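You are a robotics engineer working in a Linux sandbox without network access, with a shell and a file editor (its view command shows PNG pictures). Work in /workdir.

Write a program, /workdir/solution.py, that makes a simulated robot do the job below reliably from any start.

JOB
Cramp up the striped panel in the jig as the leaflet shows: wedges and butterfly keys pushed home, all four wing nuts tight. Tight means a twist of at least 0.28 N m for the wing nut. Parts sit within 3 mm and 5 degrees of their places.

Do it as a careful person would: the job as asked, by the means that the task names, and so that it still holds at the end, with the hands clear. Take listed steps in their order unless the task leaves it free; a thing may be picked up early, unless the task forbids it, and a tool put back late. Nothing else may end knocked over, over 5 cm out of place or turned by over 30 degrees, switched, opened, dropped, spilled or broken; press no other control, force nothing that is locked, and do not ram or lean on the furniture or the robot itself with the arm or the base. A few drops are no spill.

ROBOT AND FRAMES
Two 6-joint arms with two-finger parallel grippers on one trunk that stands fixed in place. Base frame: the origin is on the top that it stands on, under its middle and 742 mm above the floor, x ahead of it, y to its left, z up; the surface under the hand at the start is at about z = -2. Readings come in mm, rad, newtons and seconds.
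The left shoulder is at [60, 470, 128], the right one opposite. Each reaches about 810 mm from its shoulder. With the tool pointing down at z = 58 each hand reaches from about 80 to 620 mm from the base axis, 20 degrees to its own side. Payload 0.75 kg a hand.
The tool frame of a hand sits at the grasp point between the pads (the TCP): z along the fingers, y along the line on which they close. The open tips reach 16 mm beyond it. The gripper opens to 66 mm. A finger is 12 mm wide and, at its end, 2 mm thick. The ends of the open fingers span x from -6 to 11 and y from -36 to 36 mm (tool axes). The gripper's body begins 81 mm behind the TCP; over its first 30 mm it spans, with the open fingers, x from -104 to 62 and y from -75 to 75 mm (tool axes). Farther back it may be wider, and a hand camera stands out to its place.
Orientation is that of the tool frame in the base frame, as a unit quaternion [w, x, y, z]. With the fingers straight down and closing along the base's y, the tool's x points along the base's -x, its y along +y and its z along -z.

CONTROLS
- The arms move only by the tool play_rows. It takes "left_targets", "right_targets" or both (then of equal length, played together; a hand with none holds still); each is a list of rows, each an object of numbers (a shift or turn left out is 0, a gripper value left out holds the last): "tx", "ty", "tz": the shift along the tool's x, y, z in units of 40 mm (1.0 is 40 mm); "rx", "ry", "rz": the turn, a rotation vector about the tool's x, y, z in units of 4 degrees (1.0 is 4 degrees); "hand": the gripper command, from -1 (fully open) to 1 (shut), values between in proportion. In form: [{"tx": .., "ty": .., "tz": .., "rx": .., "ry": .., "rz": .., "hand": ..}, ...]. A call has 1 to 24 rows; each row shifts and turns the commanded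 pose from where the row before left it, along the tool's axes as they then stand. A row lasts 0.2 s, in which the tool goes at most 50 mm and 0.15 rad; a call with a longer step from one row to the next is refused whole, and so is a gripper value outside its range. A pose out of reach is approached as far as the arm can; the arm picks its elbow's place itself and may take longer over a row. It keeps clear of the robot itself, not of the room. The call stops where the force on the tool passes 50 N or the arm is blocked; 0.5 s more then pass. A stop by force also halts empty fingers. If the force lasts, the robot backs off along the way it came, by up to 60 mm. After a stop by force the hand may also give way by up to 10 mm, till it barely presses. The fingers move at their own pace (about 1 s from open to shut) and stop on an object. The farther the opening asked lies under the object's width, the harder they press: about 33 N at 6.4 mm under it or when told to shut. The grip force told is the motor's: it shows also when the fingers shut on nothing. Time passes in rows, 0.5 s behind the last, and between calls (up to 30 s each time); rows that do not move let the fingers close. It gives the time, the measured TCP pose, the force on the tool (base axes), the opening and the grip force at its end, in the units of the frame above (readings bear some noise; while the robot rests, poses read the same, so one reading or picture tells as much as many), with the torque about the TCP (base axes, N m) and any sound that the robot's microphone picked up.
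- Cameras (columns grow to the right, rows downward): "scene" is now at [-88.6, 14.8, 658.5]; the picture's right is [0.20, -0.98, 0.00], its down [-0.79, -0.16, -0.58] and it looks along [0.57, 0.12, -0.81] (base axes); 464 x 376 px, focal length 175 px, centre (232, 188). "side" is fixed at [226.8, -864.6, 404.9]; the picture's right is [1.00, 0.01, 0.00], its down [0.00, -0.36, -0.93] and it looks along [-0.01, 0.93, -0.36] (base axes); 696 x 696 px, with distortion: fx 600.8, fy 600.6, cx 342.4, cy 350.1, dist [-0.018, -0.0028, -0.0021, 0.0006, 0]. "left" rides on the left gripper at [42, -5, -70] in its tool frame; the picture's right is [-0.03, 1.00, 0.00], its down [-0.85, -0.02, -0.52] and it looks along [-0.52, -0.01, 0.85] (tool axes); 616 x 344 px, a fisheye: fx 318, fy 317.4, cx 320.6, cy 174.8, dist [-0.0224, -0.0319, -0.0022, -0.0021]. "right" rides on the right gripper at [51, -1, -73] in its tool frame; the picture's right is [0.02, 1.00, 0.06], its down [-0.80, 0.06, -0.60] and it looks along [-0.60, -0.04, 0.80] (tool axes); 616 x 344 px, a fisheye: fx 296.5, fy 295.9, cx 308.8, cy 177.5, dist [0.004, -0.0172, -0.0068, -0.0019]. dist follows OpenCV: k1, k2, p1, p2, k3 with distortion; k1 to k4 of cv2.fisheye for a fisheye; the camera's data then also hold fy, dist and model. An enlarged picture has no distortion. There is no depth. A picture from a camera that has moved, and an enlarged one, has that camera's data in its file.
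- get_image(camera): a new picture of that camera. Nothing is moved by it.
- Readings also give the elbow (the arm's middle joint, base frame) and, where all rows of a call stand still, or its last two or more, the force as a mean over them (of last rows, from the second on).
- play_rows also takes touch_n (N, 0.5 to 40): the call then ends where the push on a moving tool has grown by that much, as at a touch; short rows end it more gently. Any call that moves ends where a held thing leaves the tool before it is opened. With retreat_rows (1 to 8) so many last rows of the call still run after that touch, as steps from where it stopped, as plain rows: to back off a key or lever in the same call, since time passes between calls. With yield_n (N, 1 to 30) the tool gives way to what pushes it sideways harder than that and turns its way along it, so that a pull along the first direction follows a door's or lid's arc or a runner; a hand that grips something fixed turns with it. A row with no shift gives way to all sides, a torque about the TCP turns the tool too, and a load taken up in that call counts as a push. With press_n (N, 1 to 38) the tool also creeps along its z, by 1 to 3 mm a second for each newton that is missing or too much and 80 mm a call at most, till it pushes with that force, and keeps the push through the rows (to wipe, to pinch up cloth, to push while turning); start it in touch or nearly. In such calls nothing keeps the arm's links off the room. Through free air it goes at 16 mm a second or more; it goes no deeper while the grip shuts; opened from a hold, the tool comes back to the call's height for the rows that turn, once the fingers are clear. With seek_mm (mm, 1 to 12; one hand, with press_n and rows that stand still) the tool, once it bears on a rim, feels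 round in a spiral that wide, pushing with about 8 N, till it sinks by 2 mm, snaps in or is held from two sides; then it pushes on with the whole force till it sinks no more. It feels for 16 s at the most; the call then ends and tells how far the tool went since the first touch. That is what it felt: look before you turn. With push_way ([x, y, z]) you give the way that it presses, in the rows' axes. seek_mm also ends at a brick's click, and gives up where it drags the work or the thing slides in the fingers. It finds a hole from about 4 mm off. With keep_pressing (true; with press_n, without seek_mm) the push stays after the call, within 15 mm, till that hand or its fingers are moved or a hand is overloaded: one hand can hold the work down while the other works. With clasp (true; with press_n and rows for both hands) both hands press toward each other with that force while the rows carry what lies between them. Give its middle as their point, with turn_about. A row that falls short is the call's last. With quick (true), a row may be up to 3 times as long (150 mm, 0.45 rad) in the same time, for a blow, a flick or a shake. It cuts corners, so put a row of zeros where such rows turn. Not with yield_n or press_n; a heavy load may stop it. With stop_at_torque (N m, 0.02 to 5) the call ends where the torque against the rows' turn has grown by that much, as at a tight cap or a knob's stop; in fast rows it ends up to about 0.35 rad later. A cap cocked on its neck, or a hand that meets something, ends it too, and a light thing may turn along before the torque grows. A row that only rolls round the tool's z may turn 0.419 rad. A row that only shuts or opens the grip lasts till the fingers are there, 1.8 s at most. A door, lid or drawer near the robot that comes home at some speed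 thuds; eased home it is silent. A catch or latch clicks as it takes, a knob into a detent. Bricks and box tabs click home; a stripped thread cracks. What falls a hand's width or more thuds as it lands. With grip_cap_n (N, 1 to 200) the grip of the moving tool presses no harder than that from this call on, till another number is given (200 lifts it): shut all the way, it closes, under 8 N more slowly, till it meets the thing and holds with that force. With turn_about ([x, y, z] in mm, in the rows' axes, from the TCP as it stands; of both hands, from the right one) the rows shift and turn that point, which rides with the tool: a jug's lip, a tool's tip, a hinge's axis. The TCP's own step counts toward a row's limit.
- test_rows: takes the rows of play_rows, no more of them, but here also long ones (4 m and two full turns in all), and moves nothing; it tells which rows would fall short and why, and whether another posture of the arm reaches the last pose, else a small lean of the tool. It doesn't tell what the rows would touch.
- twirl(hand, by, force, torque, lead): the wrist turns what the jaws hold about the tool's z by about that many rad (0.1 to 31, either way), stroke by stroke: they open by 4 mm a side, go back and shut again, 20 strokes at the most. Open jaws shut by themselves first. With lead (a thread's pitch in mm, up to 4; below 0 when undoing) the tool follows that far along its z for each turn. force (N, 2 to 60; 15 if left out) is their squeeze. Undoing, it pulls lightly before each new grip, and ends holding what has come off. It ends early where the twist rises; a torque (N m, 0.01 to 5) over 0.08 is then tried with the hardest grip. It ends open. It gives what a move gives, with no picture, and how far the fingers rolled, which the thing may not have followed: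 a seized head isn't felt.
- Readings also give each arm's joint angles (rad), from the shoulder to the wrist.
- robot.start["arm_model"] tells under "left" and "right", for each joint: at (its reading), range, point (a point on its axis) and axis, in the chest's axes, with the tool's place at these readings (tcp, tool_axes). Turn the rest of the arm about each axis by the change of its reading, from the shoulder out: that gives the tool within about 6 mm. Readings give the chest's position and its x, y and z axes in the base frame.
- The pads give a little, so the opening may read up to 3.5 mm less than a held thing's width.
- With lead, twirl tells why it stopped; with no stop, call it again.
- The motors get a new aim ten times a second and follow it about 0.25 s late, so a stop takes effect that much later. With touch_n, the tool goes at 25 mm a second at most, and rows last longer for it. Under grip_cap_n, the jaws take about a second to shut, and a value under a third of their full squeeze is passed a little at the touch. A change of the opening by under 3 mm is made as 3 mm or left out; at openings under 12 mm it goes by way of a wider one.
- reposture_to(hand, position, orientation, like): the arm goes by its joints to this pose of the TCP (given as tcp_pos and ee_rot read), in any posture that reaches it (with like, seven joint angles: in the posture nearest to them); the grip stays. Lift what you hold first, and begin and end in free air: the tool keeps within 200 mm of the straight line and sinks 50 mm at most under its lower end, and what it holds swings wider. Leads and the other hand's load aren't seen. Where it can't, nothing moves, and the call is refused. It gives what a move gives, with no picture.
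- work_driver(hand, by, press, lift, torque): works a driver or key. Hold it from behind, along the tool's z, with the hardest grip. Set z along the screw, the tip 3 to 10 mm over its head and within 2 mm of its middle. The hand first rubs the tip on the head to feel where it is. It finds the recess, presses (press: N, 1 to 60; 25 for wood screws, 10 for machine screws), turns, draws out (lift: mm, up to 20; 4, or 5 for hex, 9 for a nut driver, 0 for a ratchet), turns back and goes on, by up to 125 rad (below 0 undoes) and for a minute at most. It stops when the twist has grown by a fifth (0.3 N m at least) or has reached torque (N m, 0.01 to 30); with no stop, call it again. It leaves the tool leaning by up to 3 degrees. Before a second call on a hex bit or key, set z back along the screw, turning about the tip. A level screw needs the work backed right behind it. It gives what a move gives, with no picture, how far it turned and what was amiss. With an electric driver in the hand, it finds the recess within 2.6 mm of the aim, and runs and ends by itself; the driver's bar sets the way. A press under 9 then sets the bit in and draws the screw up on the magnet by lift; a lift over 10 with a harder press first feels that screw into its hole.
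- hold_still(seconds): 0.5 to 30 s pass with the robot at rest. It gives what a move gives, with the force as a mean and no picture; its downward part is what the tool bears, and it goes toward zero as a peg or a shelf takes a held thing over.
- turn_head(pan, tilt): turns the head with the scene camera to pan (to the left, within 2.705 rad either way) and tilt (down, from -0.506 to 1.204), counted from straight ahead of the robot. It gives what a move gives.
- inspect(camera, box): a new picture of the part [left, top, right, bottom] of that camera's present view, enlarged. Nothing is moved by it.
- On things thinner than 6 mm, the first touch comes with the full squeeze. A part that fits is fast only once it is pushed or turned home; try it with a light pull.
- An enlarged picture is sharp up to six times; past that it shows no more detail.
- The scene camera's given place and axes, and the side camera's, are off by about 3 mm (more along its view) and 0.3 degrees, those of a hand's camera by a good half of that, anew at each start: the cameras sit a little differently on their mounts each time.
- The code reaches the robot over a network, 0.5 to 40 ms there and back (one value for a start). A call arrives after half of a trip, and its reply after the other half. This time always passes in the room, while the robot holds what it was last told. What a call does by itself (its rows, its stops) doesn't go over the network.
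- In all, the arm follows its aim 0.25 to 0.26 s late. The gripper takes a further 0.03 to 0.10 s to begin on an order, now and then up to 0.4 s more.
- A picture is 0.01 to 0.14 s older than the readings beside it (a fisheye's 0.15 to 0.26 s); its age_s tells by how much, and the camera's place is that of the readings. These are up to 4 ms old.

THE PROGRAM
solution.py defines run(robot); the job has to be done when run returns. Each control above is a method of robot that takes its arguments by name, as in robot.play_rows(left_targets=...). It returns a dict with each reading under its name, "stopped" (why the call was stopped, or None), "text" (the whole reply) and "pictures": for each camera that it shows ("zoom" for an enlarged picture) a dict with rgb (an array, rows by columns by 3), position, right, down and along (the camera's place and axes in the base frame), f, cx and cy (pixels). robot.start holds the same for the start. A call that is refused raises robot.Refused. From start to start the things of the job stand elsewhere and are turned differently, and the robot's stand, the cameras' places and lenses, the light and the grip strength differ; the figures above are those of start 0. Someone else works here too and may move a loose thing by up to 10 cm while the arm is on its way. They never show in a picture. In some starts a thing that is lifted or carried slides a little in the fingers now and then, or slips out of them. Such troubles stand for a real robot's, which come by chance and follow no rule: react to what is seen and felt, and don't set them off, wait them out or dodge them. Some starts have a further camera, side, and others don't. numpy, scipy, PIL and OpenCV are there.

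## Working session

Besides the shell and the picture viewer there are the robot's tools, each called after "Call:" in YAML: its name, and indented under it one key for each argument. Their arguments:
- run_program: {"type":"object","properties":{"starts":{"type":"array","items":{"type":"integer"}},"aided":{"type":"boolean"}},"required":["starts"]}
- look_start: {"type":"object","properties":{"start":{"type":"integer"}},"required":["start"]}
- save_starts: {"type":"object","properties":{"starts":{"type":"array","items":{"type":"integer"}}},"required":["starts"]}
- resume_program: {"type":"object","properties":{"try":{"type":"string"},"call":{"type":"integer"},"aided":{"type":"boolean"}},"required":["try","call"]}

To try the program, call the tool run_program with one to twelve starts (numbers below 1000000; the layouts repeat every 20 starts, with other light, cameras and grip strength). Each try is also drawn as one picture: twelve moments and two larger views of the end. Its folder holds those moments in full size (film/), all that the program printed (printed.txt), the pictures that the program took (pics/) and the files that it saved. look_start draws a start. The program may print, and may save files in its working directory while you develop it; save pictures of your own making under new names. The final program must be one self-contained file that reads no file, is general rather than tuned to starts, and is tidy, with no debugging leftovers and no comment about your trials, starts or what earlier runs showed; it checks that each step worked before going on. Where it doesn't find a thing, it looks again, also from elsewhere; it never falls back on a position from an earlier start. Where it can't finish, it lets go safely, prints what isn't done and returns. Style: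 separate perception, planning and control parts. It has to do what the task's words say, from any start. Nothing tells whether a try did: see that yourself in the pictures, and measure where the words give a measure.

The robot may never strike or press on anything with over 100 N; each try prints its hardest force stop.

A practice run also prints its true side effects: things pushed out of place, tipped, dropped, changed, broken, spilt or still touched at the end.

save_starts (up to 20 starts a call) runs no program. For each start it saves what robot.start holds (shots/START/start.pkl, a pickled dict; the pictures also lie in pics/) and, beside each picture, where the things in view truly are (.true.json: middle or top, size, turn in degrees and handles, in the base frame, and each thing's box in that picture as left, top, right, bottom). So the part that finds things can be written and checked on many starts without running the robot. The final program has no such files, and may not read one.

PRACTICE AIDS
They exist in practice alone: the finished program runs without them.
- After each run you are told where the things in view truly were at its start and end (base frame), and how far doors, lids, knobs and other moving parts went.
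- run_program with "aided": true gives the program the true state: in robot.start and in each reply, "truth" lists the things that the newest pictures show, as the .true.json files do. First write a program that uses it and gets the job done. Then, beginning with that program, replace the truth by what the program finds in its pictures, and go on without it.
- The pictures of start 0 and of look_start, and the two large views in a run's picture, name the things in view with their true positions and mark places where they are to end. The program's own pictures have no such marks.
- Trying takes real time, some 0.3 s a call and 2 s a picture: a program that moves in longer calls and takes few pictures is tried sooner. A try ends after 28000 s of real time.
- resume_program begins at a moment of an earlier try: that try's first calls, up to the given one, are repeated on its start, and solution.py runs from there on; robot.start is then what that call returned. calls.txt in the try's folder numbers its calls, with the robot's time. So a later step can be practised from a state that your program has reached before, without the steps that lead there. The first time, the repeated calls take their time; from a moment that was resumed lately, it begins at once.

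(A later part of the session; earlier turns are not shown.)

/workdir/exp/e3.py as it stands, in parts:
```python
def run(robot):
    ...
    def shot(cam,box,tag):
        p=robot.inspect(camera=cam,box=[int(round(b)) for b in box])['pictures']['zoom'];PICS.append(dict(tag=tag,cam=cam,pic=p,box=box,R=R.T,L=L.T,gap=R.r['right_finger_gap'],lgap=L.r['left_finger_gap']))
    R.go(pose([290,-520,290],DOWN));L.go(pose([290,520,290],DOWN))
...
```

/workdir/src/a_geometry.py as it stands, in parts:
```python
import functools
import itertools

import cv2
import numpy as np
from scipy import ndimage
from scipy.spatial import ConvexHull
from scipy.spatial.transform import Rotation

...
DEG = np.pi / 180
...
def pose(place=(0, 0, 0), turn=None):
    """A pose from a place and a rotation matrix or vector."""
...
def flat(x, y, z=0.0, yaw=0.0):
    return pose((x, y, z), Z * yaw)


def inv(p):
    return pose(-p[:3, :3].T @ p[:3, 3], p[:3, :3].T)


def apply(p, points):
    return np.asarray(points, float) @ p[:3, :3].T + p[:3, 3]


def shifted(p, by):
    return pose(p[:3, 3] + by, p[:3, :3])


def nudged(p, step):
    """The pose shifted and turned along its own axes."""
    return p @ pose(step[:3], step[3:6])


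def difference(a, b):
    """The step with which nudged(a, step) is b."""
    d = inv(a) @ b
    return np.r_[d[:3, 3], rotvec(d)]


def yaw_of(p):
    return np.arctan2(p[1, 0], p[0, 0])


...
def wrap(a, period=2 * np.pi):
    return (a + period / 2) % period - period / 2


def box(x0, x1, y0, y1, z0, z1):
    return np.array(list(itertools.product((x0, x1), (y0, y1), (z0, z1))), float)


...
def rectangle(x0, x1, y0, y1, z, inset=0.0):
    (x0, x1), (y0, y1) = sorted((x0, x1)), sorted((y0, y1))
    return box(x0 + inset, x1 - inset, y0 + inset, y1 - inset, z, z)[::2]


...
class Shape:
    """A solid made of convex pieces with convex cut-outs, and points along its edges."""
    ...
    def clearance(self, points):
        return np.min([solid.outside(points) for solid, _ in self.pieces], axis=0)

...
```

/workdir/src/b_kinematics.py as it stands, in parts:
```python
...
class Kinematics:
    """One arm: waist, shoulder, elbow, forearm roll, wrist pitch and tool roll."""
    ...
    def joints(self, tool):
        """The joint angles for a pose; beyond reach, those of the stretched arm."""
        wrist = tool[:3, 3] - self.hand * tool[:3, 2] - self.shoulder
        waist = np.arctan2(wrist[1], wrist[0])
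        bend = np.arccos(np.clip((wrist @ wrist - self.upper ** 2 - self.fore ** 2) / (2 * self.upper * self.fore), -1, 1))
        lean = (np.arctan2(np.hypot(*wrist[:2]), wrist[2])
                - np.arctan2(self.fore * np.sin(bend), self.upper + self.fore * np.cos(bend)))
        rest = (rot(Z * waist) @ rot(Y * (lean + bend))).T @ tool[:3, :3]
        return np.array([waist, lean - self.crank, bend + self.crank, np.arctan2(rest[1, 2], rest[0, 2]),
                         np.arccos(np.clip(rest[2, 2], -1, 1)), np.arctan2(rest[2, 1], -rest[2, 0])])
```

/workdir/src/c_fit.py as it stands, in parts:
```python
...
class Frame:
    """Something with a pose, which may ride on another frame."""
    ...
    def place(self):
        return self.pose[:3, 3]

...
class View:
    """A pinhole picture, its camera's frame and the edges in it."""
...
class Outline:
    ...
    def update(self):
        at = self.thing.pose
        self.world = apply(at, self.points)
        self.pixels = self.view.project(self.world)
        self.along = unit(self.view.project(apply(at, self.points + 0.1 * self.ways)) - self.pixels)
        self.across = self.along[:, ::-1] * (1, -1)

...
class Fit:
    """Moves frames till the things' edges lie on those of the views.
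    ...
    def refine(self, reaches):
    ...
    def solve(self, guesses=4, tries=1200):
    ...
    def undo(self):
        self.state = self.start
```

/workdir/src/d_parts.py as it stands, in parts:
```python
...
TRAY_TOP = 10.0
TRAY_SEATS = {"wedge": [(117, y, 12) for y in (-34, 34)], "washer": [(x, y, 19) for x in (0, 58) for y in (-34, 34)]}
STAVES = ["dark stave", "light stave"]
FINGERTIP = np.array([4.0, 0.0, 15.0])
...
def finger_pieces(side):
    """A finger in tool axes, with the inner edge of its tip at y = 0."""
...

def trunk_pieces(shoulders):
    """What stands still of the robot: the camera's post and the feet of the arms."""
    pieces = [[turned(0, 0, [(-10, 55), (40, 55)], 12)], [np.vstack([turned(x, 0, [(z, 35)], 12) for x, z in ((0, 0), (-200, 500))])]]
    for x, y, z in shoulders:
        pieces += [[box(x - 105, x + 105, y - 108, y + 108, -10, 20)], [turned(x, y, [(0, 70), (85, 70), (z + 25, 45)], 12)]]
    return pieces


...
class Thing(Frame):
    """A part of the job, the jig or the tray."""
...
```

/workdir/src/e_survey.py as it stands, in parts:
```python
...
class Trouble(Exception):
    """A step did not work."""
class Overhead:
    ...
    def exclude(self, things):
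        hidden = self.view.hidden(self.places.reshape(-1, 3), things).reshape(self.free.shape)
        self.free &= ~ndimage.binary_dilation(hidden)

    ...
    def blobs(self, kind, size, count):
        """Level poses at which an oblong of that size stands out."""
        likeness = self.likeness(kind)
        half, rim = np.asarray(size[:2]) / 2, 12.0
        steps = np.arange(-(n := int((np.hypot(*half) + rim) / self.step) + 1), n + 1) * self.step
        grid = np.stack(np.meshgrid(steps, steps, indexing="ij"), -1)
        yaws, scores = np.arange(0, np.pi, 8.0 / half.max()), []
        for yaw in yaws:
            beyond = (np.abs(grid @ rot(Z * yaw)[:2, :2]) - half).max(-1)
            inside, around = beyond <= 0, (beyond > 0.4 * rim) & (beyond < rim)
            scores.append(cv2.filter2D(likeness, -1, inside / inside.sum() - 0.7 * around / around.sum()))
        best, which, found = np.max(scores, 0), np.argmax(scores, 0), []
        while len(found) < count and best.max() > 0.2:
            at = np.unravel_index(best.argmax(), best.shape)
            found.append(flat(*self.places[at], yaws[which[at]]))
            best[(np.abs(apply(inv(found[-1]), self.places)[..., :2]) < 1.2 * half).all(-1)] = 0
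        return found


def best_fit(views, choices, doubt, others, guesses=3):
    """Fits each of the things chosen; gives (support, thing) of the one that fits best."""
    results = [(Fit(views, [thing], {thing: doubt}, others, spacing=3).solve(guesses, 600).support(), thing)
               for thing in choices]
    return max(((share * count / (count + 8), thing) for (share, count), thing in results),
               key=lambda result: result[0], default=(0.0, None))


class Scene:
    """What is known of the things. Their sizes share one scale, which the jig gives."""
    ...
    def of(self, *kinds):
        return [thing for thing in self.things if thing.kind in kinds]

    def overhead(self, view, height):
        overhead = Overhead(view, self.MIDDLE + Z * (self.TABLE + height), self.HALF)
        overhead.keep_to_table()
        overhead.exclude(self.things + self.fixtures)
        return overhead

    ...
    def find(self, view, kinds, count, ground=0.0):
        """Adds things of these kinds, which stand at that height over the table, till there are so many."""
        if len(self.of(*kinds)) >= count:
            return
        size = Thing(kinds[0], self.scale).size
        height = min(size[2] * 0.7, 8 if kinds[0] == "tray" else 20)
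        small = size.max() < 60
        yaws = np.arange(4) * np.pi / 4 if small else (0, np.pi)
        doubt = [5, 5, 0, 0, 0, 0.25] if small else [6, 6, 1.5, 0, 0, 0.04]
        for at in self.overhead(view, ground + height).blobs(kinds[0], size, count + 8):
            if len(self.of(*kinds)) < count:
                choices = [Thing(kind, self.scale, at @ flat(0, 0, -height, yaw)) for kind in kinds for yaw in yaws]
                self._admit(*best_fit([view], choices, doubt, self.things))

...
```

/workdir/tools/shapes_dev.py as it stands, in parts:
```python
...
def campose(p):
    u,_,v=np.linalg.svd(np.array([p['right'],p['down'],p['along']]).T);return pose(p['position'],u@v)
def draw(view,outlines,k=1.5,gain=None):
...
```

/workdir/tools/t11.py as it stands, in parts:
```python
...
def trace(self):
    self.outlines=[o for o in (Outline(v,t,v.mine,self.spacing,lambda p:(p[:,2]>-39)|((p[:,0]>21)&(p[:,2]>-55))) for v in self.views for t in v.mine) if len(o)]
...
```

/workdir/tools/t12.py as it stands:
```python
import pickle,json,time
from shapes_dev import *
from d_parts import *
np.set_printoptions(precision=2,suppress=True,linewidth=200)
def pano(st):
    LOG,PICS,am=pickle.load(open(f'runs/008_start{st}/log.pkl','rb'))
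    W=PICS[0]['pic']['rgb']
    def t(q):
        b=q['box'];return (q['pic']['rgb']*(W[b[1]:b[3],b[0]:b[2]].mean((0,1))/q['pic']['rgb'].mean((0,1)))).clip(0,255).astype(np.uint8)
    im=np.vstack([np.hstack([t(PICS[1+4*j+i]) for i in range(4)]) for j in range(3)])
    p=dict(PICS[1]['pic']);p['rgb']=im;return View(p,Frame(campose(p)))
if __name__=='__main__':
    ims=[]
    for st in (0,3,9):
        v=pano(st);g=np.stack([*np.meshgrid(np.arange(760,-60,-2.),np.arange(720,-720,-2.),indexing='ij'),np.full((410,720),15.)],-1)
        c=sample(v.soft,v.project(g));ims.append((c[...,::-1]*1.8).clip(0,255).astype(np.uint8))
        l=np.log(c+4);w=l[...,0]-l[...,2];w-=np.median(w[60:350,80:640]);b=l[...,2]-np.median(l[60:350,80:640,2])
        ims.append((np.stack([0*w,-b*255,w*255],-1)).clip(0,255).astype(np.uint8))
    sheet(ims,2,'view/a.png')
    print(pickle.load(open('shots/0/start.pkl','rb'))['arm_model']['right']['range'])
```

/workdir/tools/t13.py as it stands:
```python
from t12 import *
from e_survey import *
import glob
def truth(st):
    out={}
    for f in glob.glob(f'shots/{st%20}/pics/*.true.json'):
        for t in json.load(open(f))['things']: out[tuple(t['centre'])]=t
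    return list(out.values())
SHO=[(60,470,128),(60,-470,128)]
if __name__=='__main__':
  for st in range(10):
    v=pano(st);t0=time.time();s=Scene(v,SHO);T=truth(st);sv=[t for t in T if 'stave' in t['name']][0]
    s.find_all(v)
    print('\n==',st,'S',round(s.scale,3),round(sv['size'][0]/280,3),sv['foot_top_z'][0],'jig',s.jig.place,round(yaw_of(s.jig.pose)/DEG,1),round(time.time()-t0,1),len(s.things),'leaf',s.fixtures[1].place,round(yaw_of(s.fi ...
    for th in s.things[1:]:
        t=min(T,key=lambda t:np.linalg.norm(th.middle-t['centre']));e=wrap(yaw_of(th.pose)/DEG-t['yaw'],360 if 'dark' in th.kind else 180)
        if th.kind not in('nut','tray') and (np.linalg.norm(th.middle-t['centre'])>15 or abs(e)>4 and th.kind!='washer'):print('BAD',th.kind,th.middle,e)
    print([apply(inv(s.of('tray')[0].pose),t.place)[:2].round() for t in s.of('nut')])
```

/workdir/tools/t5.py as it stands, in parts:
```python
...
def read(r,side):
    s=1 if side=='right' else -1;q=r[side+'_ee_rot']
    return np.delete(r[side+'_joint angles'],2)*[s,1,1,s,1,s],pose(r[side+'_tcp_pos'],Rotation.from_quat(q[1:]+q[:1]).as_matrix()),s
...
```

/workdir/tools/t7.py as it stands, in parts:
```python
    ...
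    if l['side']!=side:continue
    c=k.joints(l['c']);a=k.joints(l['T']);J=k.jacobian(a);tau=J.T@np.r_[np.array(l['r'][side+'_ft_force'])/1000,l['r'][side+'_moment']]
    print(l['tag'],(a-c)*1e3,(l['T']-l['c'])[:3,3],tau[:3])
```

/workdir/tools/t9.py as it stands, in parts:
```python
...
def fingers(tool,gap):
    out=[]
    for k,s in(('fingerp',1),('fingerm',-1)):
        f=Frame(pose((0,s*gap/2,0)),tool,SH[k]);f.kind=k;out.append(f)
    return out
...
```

```bash
cd /workdir && python - <<'E'
s=open('src/e_survey.py').read()
a=s.index("        for at in self.overhead(view, ground + height)")
s=s[:a]+'''        overhead = self.overhead(view, ground + height)
        while len(self.of(*kinds)) < count:
            best, found = 0.55, None
            for at in overhead.blobs(kinds[0], size, 8):
                choices = [Thing(kind, self.scale, at @ flat(0, 0, -height, yaw)) for kind in kinds for yaw in yaws]
                support, thing = best_fit([view], choices, doubt, self.things)
                if support > best and self.has_room(thing):
                    best, found = support, thing
                if best > 0.62:
                    break
            print(kinds[0][0], round(best,2), end='; ')
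            if found is None:
                return
            self.things.append(found)
            overhead.exclude([found])

    def has_room(self, thing):
        points = apply(thing.pose, thing.shape.points[::5])
        return all((other.shape.clearance(apply(inv(other.pose), points)) < 0.3).mean() < 0.3
                   and np.linalg.norm(other.middle - thing.middle) > 8 for other in self.things)

    def find_all(self, view):
        self.find(view, ["tray"], 1)
        for tray in self.of("tray"):
            for kind, seats in TRAY_SEATS.items():
                for seat in seats:
                    thing = Thing(kind, self.scale, tray.pose @ flat(*np.multiply(seat, self.scale), np.pi / 2))
                    if len(self.of(kind)) < len(seats) and self.has_room(thing):
                        if best_fit([view], [thing], [1, 1, 0.5, 0, 0, 0.02], self.things)[0] > 0.3:
                            self.things.append(thing)
            self.find(view, ["nut"], 4, tray.place[2] + TRAY_TOP * self.scale - self.TABLE)
        for kinds, count in ((STAVES, 3), (["bar"], 2), (["key"], 4)):
            self.find(view, kinds, count)
'''
s=s.replace("best.max() > 0.2:","best.max() > 0.1:")
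open('src/e_survey.py','w').write(s)
E
sed -i 's/>15 or/>20 or/; /apply(inv(s.of/d' tools/t13.py; python tools/t13.py
```

```text
d 0.86; d 0.87; d 0.83; t 0.66; n 0.66; n 0.67; n 0.73; n 0.65; b 0.81; b 0.69; k 0.78; k 0.71; k 0.75; k 0.55; 
== 0 S 0.991 0.986 -2.0 jig [342.28  88.79  -3.  ] -6.5 10.2 18 leaf [602.  72.  -3.] -5
d 0.85; d 0.89; d 0.89; t 0.77; n 0.74; n 0.63; n 0.74; n 0.77; b 0.84; b 0.86; k 0.79; k 0.82; k 0.73; k 0.7; 
== 1 S 0.951 0.943 -10.0 jig [ 326.95 -107.35   -3.  ] -2.2 9.1 19 leaf [575. -18.  -3.] -10
d 0.9; d 0.9; d 0.88; t 0.71; n 0.73; n 0.75; n 0.7; n 0.77; b 0.9; b 0.91; k 0.8; k 0.82; k 0.77; k 0.6; 
== 2 S 1.027 1.025 -1.0 jig [320.91 -83.4   -3.  ] 6.9 9.4 19 leaf [ 570.5 -196.5   -3. ] 7
d 0.8; d 0.83; d 0.84; t 0.66; n 0.64; n 0.66; n 0.69; n 0.65; b 0.85; b 0.86; k 0.66; k 0.77; k 0.75; k 0.7; 
== 3 S 0.996 0.993 0.0 jig [321.12 -87.7   -3.  ] -3.7 8.8 19 leaf [585.5 -12.   -3. ] -4
d 0.88; d 0.85; d 0.87; t 0.7; n 0.75; n 0.7; n 0.71; n 0.76; b 0.85; b 0.88; k 0.76; k 0.79; k 0.8; k 0.82; 
== 4 S 1.04 1.036 -1.0 jig [344.52 -79.64  -3.  ] 1.6 9.9 19 leaf [617. -15.  -3.] -1
d 0.8; d 0.81; d 0.86; t 0.71; n 0.67; n 0.65; n 0.63; n 0.66; b 0.9; b 0.89; k 0.7; k 0.78; k 0.76; k 0.76; 
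== 5 S 0.965 0.979 -9.0 jig [331.31 -40.82  -3.  ] 4.8 8.1 19 leaf [606.5 -52.5  -3. ] 6
d 0.82; d 0.84; d 0.85; t 0.64; n 0.63; n 0.64; n 0.62; n 0.55; b 0.81; b 0.82; k 0.68; k 0.77; k 0.75; k 0.71; 
== 6 S 0.959 0.954 -3.0 jig [320.81 -66.42  -3.  ] 0.1 8.7 18 leaf [ 540.5 -160.5   -3. ] 6
d 0.89; d 0.75; d 0.82; t 0.75; n 0.78; n 0.75; n 0.78; n 0.75; b 0.83; b 0.89; k 0.82; k 0.85; k 0.67; k 0.62; 
== 7 S 1.067 1.05 -1.0 jig [312.43 -59.01  -3.  ] -1.7 9.6 19 leaf [ 518. -108.   -3.] -10
d 0.74; d 0.8; d 0.84; t 0.61; n 0.68; n 0.7; n 0.61; n 0.6; b 0.77; b 0.89; k 0.7; k 0.72; k 0.64; k 0.63; 
== 8 S 1.064 1.057 -6.0 jig [307.72  79.46  -3.  ] 2.2 11.1 19 leaf [557. 138.  -3.] -3
d 0.88; d 0.88; d 0.87; t 0.72; n 0.76; n 0.74; n 0.74; n 0.75; b 0.83; b 0.88; k 0.69; k 0.77; k 0.76; k 0.79; 
== 9 S 1.014 1.007 -1.0 jig [296.07 -58.07  -3.  ] -2.0 8.0 19 leaf [531.5 -70.5  -3. ] 7
```

```bash
cd /workdir && python - <<'E'
import sys;sys.path.insert(0,'tools')
from t13 import *
for st in range(20):
    d=pickle.load(open(f'shots/{st}/start.pkl','rb'));p=dict(d['pictures']['scene'])
    p['rgb']=cv2.resize(p['rgb'],None,fx=2,fy=2,interpolation=cv2.INTER_CUBIC)
    for k in('f','cx','cy'):p[k]*=2
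    v=View(p,Frame(campose(p)));s=Scene.__new__(Scene);s.things=[];s.fixtures=[Frame(shape=Shape(trunk_pieces(SHO),spacing=50))]
    sv=[t for t in truth(st) if 'stave' in t['name']][0];S=sv['size'][0]/280;z=sv['foot_top_z'][0]
    o=s.overhead(v,15);ch=[Thing('jig',S,flat(*b[:2,3],z,wrap(yaw_of(b),np.pi))) for b in o.blobs('jig',Thing('jig',S).size,2)]
    sup,j=best_fit([v],ch,[15,15,3,0,0,.08],[],6)
    r=[min(np.linalg.norm(apply(j.pose,np.array([x,y,0])*S)[:2]-q[:2]) for q in np.array(SHO)).round() for x,y in((106,112),(106,-112),(26,22),(26,-65),(-26,-22))]
    print(st,round(S,3),z,round(sup,2),j.place[:2].round(),round(yaw_of(j.pose)/DEG),np.array(r))
E
```

```text
0 0.986 -2.0 0.61 [341.  88.] -7 [488. 574. 477. 539. 473.]
1 0.943 -10.0 0.65 [ 323. -106.] -2 [593. 440. 480. 415. 418.]
2 1.025 -1.0 0.64 [320. -83.] 7 [554. 476. 500. 437. 431.]
3 0.993 0.0 0.58 [318. -87.] -4 [585. 444. 494. 422. 430.]
4 1.036 -1.0 0.65 [342. -79.] 2 [580. 483. 516. 449. 447.]
5 0.979 -9.0 0.59 [336. -41.] 5 [540. 509. 542. 479. 477.]
6 0.954 -3.0 0.55 [318. -66.] 0 [560. 467. 511. 444. 449.]
7 1.05 -1.0 0.64 [306. -58.] -2 [549. 458. 513. 437. 447.]
8 1.057 -6.0 0.59 [305.  79.] 2 [443. 565. 457. 535. 470.]
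9 1.007 -1.0 0.62 [294. -58.] -2 [542. 448. 506. 431. 442.]
10 0.971 -10.0 0.54 [ 316. -103.] -2 [591. 438. 480. 413. 416.]
11 1.061 -9.0 0.59 [338.  -2.] -4 [537. 514. 545. 499. 511.]
12 0.957 -10.0 0.61 [345. -82.] 4 [580. 487. 514. 454. 449.]
13 0.975 -1.0 0.58 [343.  97.] -7 [486. 581. 472. 533. 468.]
14 1.075 -2.0 0.58 [329. -20.] -6 [549. 489. 556. 476. 491.]
15 1.025 -1.0 0.6 [ 326. -109.] -6 [604. 433. 482. 409. 416.]
16 0.929 -4.0 0.62 [298. -81.] 7 [543. 458. 488. 428. 426.]
17 0.993 -9.0 0.54 [323. -23.] -4 [540. 489. 551. 476. 488.]
18 1.029 -8.0 0.56 [336. -50.] 2 [553. 497. 537. 468. 469.]
19 0.982 -9.0 0.65 [358.  91.] -5 [497. 591. 485. 547. 481.]
```

```bash
cd /workdir && python - <<'E'
s=open('src/e_survey.py').read()
s=s.replace("            print(kinds[0][0], round(best,2), end='; ')\n","")
s=s.replace("> 8 for other in self.things)","> 8\n                   for other in self.things if other.kind != \"tray\" and other is not thing)")
open('src/e_survey.py','w').write(s)
s=open('src/a_geometry.py').read().replace("import itertools\n","import itertools\nimport time\n").replace("from scipy import ndimage\n","from scipy import ndimage\nfrom scipy.linalg import block_diag\n")
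s=s.replace("def yaw_of(p):",'''def spread(at, axes, sizes):
    """The covariance of steps of one pose, from six spreads along and about the axes of another."""
    d = inv(at) @ axes
    carry = block_diag(d[:3, :3], d[:3, :3])
    carry[:3, 3:] = np.cross(d[:3, 3], d[:3, :3].T).T
    return carry @ np.diag(np.square(sizes)) @ carry.T


def swung(p, point, turn):
    """The pose turned about a point, both in its parent's axes."""
    return pose(point, turn) @ shifted(p, -np.asarray(point, float))


def yaw_of(p):''')
open('src/a_geometry.py','w').write(s)
s=open('src/d_parts.py').read()
s=s.replace("def trunk_pieces",'''def hand_pieces():
    """The gripper's body, its bracket and the hand camera, in tool axes."""
    return [[box(-38, 38, -75, 75, -125, -81)], [box(36, 66, -20, 20, -100, -60)],
            [np.vstack([rectangle(-104, 0, -32, 32, -81), rectangle(-140, 40, -32, 32, -170)])]]


def trunk_pieces''')
open('src/d_parts.py','w').write(s)
E
cat > src/f_arm.py <<'E'
from e_survey import *
from b_kinematics import *
class Calibration:
    """Learns from pictures where the tool truly is for a reading of the joints.

    A Kalman filter on smooth features of the posture. The first six stand for the joints'
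    play and are forgotten as the arm moves.
    """

    WAVES = 40

    def __init__(self, kinematics):
        random = np.random.default_rng(0)
        self.kinematics = kinematics
        self.waves, self.phases = random.standard_normal((self.WAVES, 3)) / 220, random.uniform(0, 2 * np.pi, self.WAVES)
        count = self._features(np.ones(6)).shape[1]
        self.mean, self.covariance = np.zeros(count), np.eye(count)

    def _features(self, joints):
        tool, jacobian = self.kinematics.tool(joints), self.kinematics.jacobian(joints)
        waves = np.sqrt(2 / self.WAVES) * np.cos(self.waves @ tool[:3, 3] + self.phases)
        in_base = np.hstack([np.diag(np.repeat([1.0, 0.005], 3)), np.diag(np.repeat([6.0, 0.008], 3)),
                             block_diag(0.008 * jacobian[:3], 0.03 * jacobian[3:]),
                             np.kron(np.diag(np.repeat([3.0, 0.006], 3)), waves)])
        return np.hstack([block_diag(tool[:3, :3].T, tool[:3, :3].T) @ in_base, np.diag(np.repeat([0.5, 0.003], 3))])

    def tool(self, joints):
        return nudged(self.kinematics.tool(joints), self._features(joints) @ self.mean)

    def joints(self, tool):
        joints = self.kinematics.joints(tool)
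        for _ in range(2):
            joints = self.kinematics.joints(tool @ inv(nudged(np.eye(4), self._features(joints) @ self.mean)))
        return joints

    def doubt(self, joints):
        features = self._features(joints)
        return features @ self.covariance @ features.T

    def learn(self, joints, tool, covariance):
        features, before = self._features(joints), self.doubt(joints)
        gain = self.covariance @ features.T @ np.linalg.inv(before)
        self.mean += gain @ (difference(self.kinematics.tool(joints), tool) - features @ self.mean)
        self.covariance -= gain @ (before - covariance) @ gain.T
        self.covariance = (self.covariance + self.covariance.T) / 2

    def forget(self, way):
        kept = np.exp(-way / 100)
        self.mean[:6] *= kept
        self.covariance[:6] *= kept
        self.covariance[:, :6] *= kept
        self.covariance[:6, :6] += (1 - kept ** 2) * np.eye(6)


# ======================================================================================
# CONTROL: one arm
# ======================================================================================


def camera_pose(picture):
    return pose(picture["position"], Rotation.from_matrix(np.c_[picture["right"], picture["down"], picture["along"]]).as_matrix())


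class Arm:
    """Moves one arm. Its joints are springs with dry friction, so its aim has to lead it."""

    STIFFNESS = np.array([43.0, 265.0, 227.0, 78.0, 37.0, 11.0]) * 1000
    FRICTION = np.array([4.0, 7.0, 9.0, 1.5, 1.5, 5.0]) / 1000

    def __init__(self, robot, side):
        self.robot, self.side = robot, side
        self.kinematics = Kinematics(robot.start["arm_model"][side], np.round(robot.start["chest position"]))
        self.calibration = Calibration(self.kinematics)
        self.tool = Frame(shape=Shape(hand_pieces(), spacing=12))
        self.mount = Frame(parent=self.tool)
        self.fingers = [Frame(parent=self.tool, shape=Shape(finger_pieces(s), spacing=0.7)) for s in (1, -1)]
        self.covers = [Frame(pose((x, -0.5 * s, 0.5)), finger, finger.shape)
                       for s, finger in zip((1, -1), self.fingers) for x in (-0.6, 0.8)]
        self.friction = self.FRICTION.copy()
        self.held = None
        self._read(robot.start)
        self.aim = self.joints.copy()

    def _read(self, reply):
        def reading(name):
            return np.array(reply[f"{self.side}_{name}"], float)

        joints = np.delete(reading("joint angles"), 2) * self.kinematics.signs
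        told = pose(reading("tcp_pos"), Rotation.from_quat(np.roll(reading("ee_rot"), -1)).as_matrix())
        weights = 1 / np.repeat([0.1, 0.001], 3)
        slopes = block_diag(told[:3, :3].T, told[:3, :3].T) @ self.kinematics.jacobian(joints) * weights[:, None]
        error = difference(self.kinematics.tool(joints), told) * weights
        self.joints = joints + np.linalg.solve(slopes.T @ slopes + np.eye(6) / 0.001 ** 2, slopes.T @ error)
        self.force, self.moment, self.gap = reading("ft_force"), reading("moment"), float(reading("finger_gap"))
        self.tool.local = self.calibration.tool(self.joints)
        for side, finger in zip((1, -1), self.fingers):
            finger.local = pose(Y * side * self.gap / 2)

    @property
    def tip(self):
        return apply(self.tool.pose, FINGERTIP)

    def picture(self, row=120):
        """A wide view from the hand camera about that row of its picture."""
        time.sleep(0.4)
        picture = self.robot.inspect(camera=self.side, box=[88, row - 80, 528, row + 80])["pictures"]["zoom"]
        camera = Frame(inv(self.kinematics.tool(self.joints)) @ camera_pose(picture), self.mount)
        return View(picture, camera, self.covers)

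    def play(self, aims, gaps=None):
        """Leads the aim through these joint angles, a row each."""
        poses = [self.kinematics.tool(joints) for joints in [self.aim, *aims]]
        steps = np.array([difference(a, b) for a, b in itertools.pairwise(poses)])
        rows = [dict(zip(("tx", "ty", "tz", "rx", "ry", "rz"), step.tolist()))
                for step in (steps / np.repeat([40, 4 * DEG], 3)).round(6)]
        if gaps is not None:
            for row, gap in zip(rows, np.broadcast_to(gaps, len(rows))):
                row["hand"] = float(np.clip(1 - gap / 33, -1, 1))
        self.aim = aims[-1]
        self.calibration.forget(3 + np.linalg.norm(steps * np.repeat([1, 100], 3), axis=1).sum())
        for first in range(0, len(rows), 24):
            reply = self.robot.play_rows(**{f"{self.side}_targets": rows[first:first + 24]})
            self._read(reply)
            if reply["stopped"]:
                self.aim = self.joints.copy()
                raise Trouble(f"the {self.side} arm was stopped: {reply['stopped']}")

    def line(self, start, end, speed=1.0):
        """Rows from one posture to another that set off and arrive gently."""
        ways = [np.abs(self.kinematics.jacobian(start + (end - start) * share) @ (end - start)) for share in (0, 0.5, 1)]
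        rows = max(max(np.linalg.norm(way[:3]) / 45, np.linalg.norm(way[3:]) / 0.135) for way in ways) / speed
        count = int(np.ceil(rows))
        paces = np.ones(1) if rows < 0.2 else np.r_[0.4, np.ones(count), 0.4, 0.15]
        return [start + (end - start) * share for share in np.cumsum(paces) / paces.sum()]

    def move(self, postures, gap=None, speed=1.0):
        """Goes through these postures in free air."""
        aims, first, here, lead = [], self.joints, self.joints, self.aim - self.joints
        before = lead
        for posture in postures:
            lead = np.where(np.abs(posture - here) > 0.0004, np.sign(posture - here) * self.friction, 0.6 * lead)
            aims += [(self.aim + here + lead) / 2] if not aims and np.abs(self.aim - here - lead).max() > 0.04 else []
            aims += [aim + lead for aim in self.line(here, posture, speed * (0.7 if self.held else 1.0))]
            here = posture
        self.play(aims, gap)
        way, went = here - first, self.joints - first
        if len(postures) == 1 and np.abs(way).max() < 0.15:
            turned_back = (before * np.sign(way) < -0.9 * self.friction) & (np.abs(before) < 1.1 * self.friction)
            self.friction += 0.1 * turned_back * ((way - went) * np.sign(way)).clip(-0.006, 0.006)
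            self.friction = self.friction.clip(0.3 * self.FRICTION, 2.5 * self.FRICTION)
            stuck = (np.abs(went) < 0.0007) & (np.abs(way) > 0.001)
            lead = np.where(stuck, 0.75 * lead, lead)
        self.aim = self.joints + lead

    def settle(self, tool, slack=0.5, turn_slack=0.01, tries=8):
        """Corrects the pose till the readings agree with it."""
        goal = self.calibration.joints(tool)
        for _ in range(tries):
            if (np.linalg.norm((self.tip - apply(tool, FINGERTIP)) * (1, 1, 0.6)) < slack
                    and np.linalg.norm(difference(self.tool.pose, tool)[3:]) < turn_slack):
                return True
            self.move([goal], speed=0.4)
        return False

    def set_gap(self, gap):
        self.play([self.aim] * 2, gap)

    def bear(self, tool, force, gap=None, rows=3):
        """Aims so that the fingertips push with this force if the tool is held at this pose."""
        joints = self.calibration.joints(tool)
        tip = apply(self.kinematics.tool(joints), FINGERTIP)
        give = self.kinematics.jacobian(joints, tip)[:3].T @ force / self.STIFFNESS
        aim = joints + give + self.friction * np.tanh((joints + give - self.joints) / 0.004)
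        rows = max(rows, len(self.line(self.aim, aim, 0.3)))
        self.play([self.aim + (aim - self.aim) * (k + 1) / rows for k in range(rows)], gap)
E
cat > src/g_eyes.py <<'E'
from f_arm import *
class Eyes:
    """Takes pictures and keeps the scene and the arms' calibrations true to them."""

    def __init__(self, robot, arms):
        self.robot = robot
        robot.turn_head(pan=0.0, tilt=1.0)
        view = self.panorama()
        self.scene = Scene(view, [arm.kinematics.shoulder for arm in arms])
        self.scene.find_all(view)

    def panorama(self):
        """The scene camera's view of the table, put together from enlarged tiles."""
        whole = self.robot.get_image(camera="scene")["pictures"]["scene"]["rgb"]
        high, wide = whole.shape[0] // 4, whole.shape[1] // 4
        rows, first = [], None
        for top in range(high // 2, 3 * high, high):
            rows.append([])
            for left in range(0, 4 * wide, wide):
                tile = self.robot.inspect(camera="scene", box=[left, top, left + wide, top + high])["pictures"]["zoom"]
                gain = whole[top:top + high, left:left + wide].mean((0, 1)) / tile["rgb"].mean((0, 1))
                rows[-1].append((tile["rgb"] * gain).clip(0, 255).astype(np.uint8))
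                first = first or tile
        return View(dict(first, rgb=np.vstack([np.hstack(row) for row in rows])), Frame(camera_pose(first)))

    @staticmethod
    def find_fingers(arm):
        """Finds how the hand camera sits from where it sees the fingers."""
        doubt = np.diag(np.square([2, 1.5, 2, 0.003, 0.003, 0.003]))
        for gap in (66, 24):
            arm.set_gap(gap)
            view = arm.picture(170)
            view.covers = []
            fit = Fit([view], arm.fingers, {arm.mount: doubt}, spacing=3,
                      only=lambda points: apply(inv(arm.tool.pose), points)[:, 2] > -39).solve(6)
            if fit.support()[0] > 0.35:
                doubt = fit.covariance
            else:
                fit.undo()

    def look(self, arm, unsure=None, row=120):
        """Looks with the hand camera and gives the things that it bears out.

        unsure maps things whose poses are in doubt to their spreads.
        """
        view, unsure = arm.picture(row), unsure or {}
        near = [thing for thing in self.scene.things if thing is not arm.held
                and np.linalg.norm(thing.middle - arm.tip) < 260 + thing.shape.hull.radius]
        others = near + [arm.held] * bool(arm.held)
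        seen = self._see_held(view, arm)
        doubts = {arm.tool: arm.calibration.doubt(arm.joints)}
        doubts.update({thing: [0.7, 0.7, 0.1, 0, 0, 1 / thing.size.max()] for thing in near if thing.kind != "jig"})
        doubts.update(unsure)
        joint = Fit([view], near, doubts, others)
        Fit([view], near, {arm.tool: doubts[arm.tool]}, others, spacing=7).solve(5, 1600)
        for thing, doubt in unsure.items():
            Fit([view], [thing], {thing: doubt}, others).solve()
        joint.trace()
        joint.refine((2.5, 1.5, 1, 0.8, 0.7))
        supports = {thing: joint.support(thing) for thing in near}
        standing = {thing for thing, (share, count) in supports.items() if share * count > 0.38 * count + 3}
        if sum(np.prod(supports[thing]) for thing in standing) < 20:
            joint.undo()
            return seen
        joint.state = [now if frame in standing or frame is arm.tool else before
                       for frame, now, before in zip(joint.frames, joint.state, joint.start)]
        arm.calibration.learn(arm.joints, arm.tool.pose, joint.covariance[:6, :6])
        return seen | standing

    @staticmethod
    def _see_held(view, arm):
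        if arm.held:
            doubt = spread(arm.held.local, pose(FINGERTIP), [2, 0.7, 2, 0.02, 0.05, 0.03])
            fit = Fit([view], [arm.held], {arm.held: doubt}, spacing=3).solve()
            if fit.support()[0] > 0.4:
                return {arm.held}
            fit.undo()
        return set()
E
```

```text
(no output)
```

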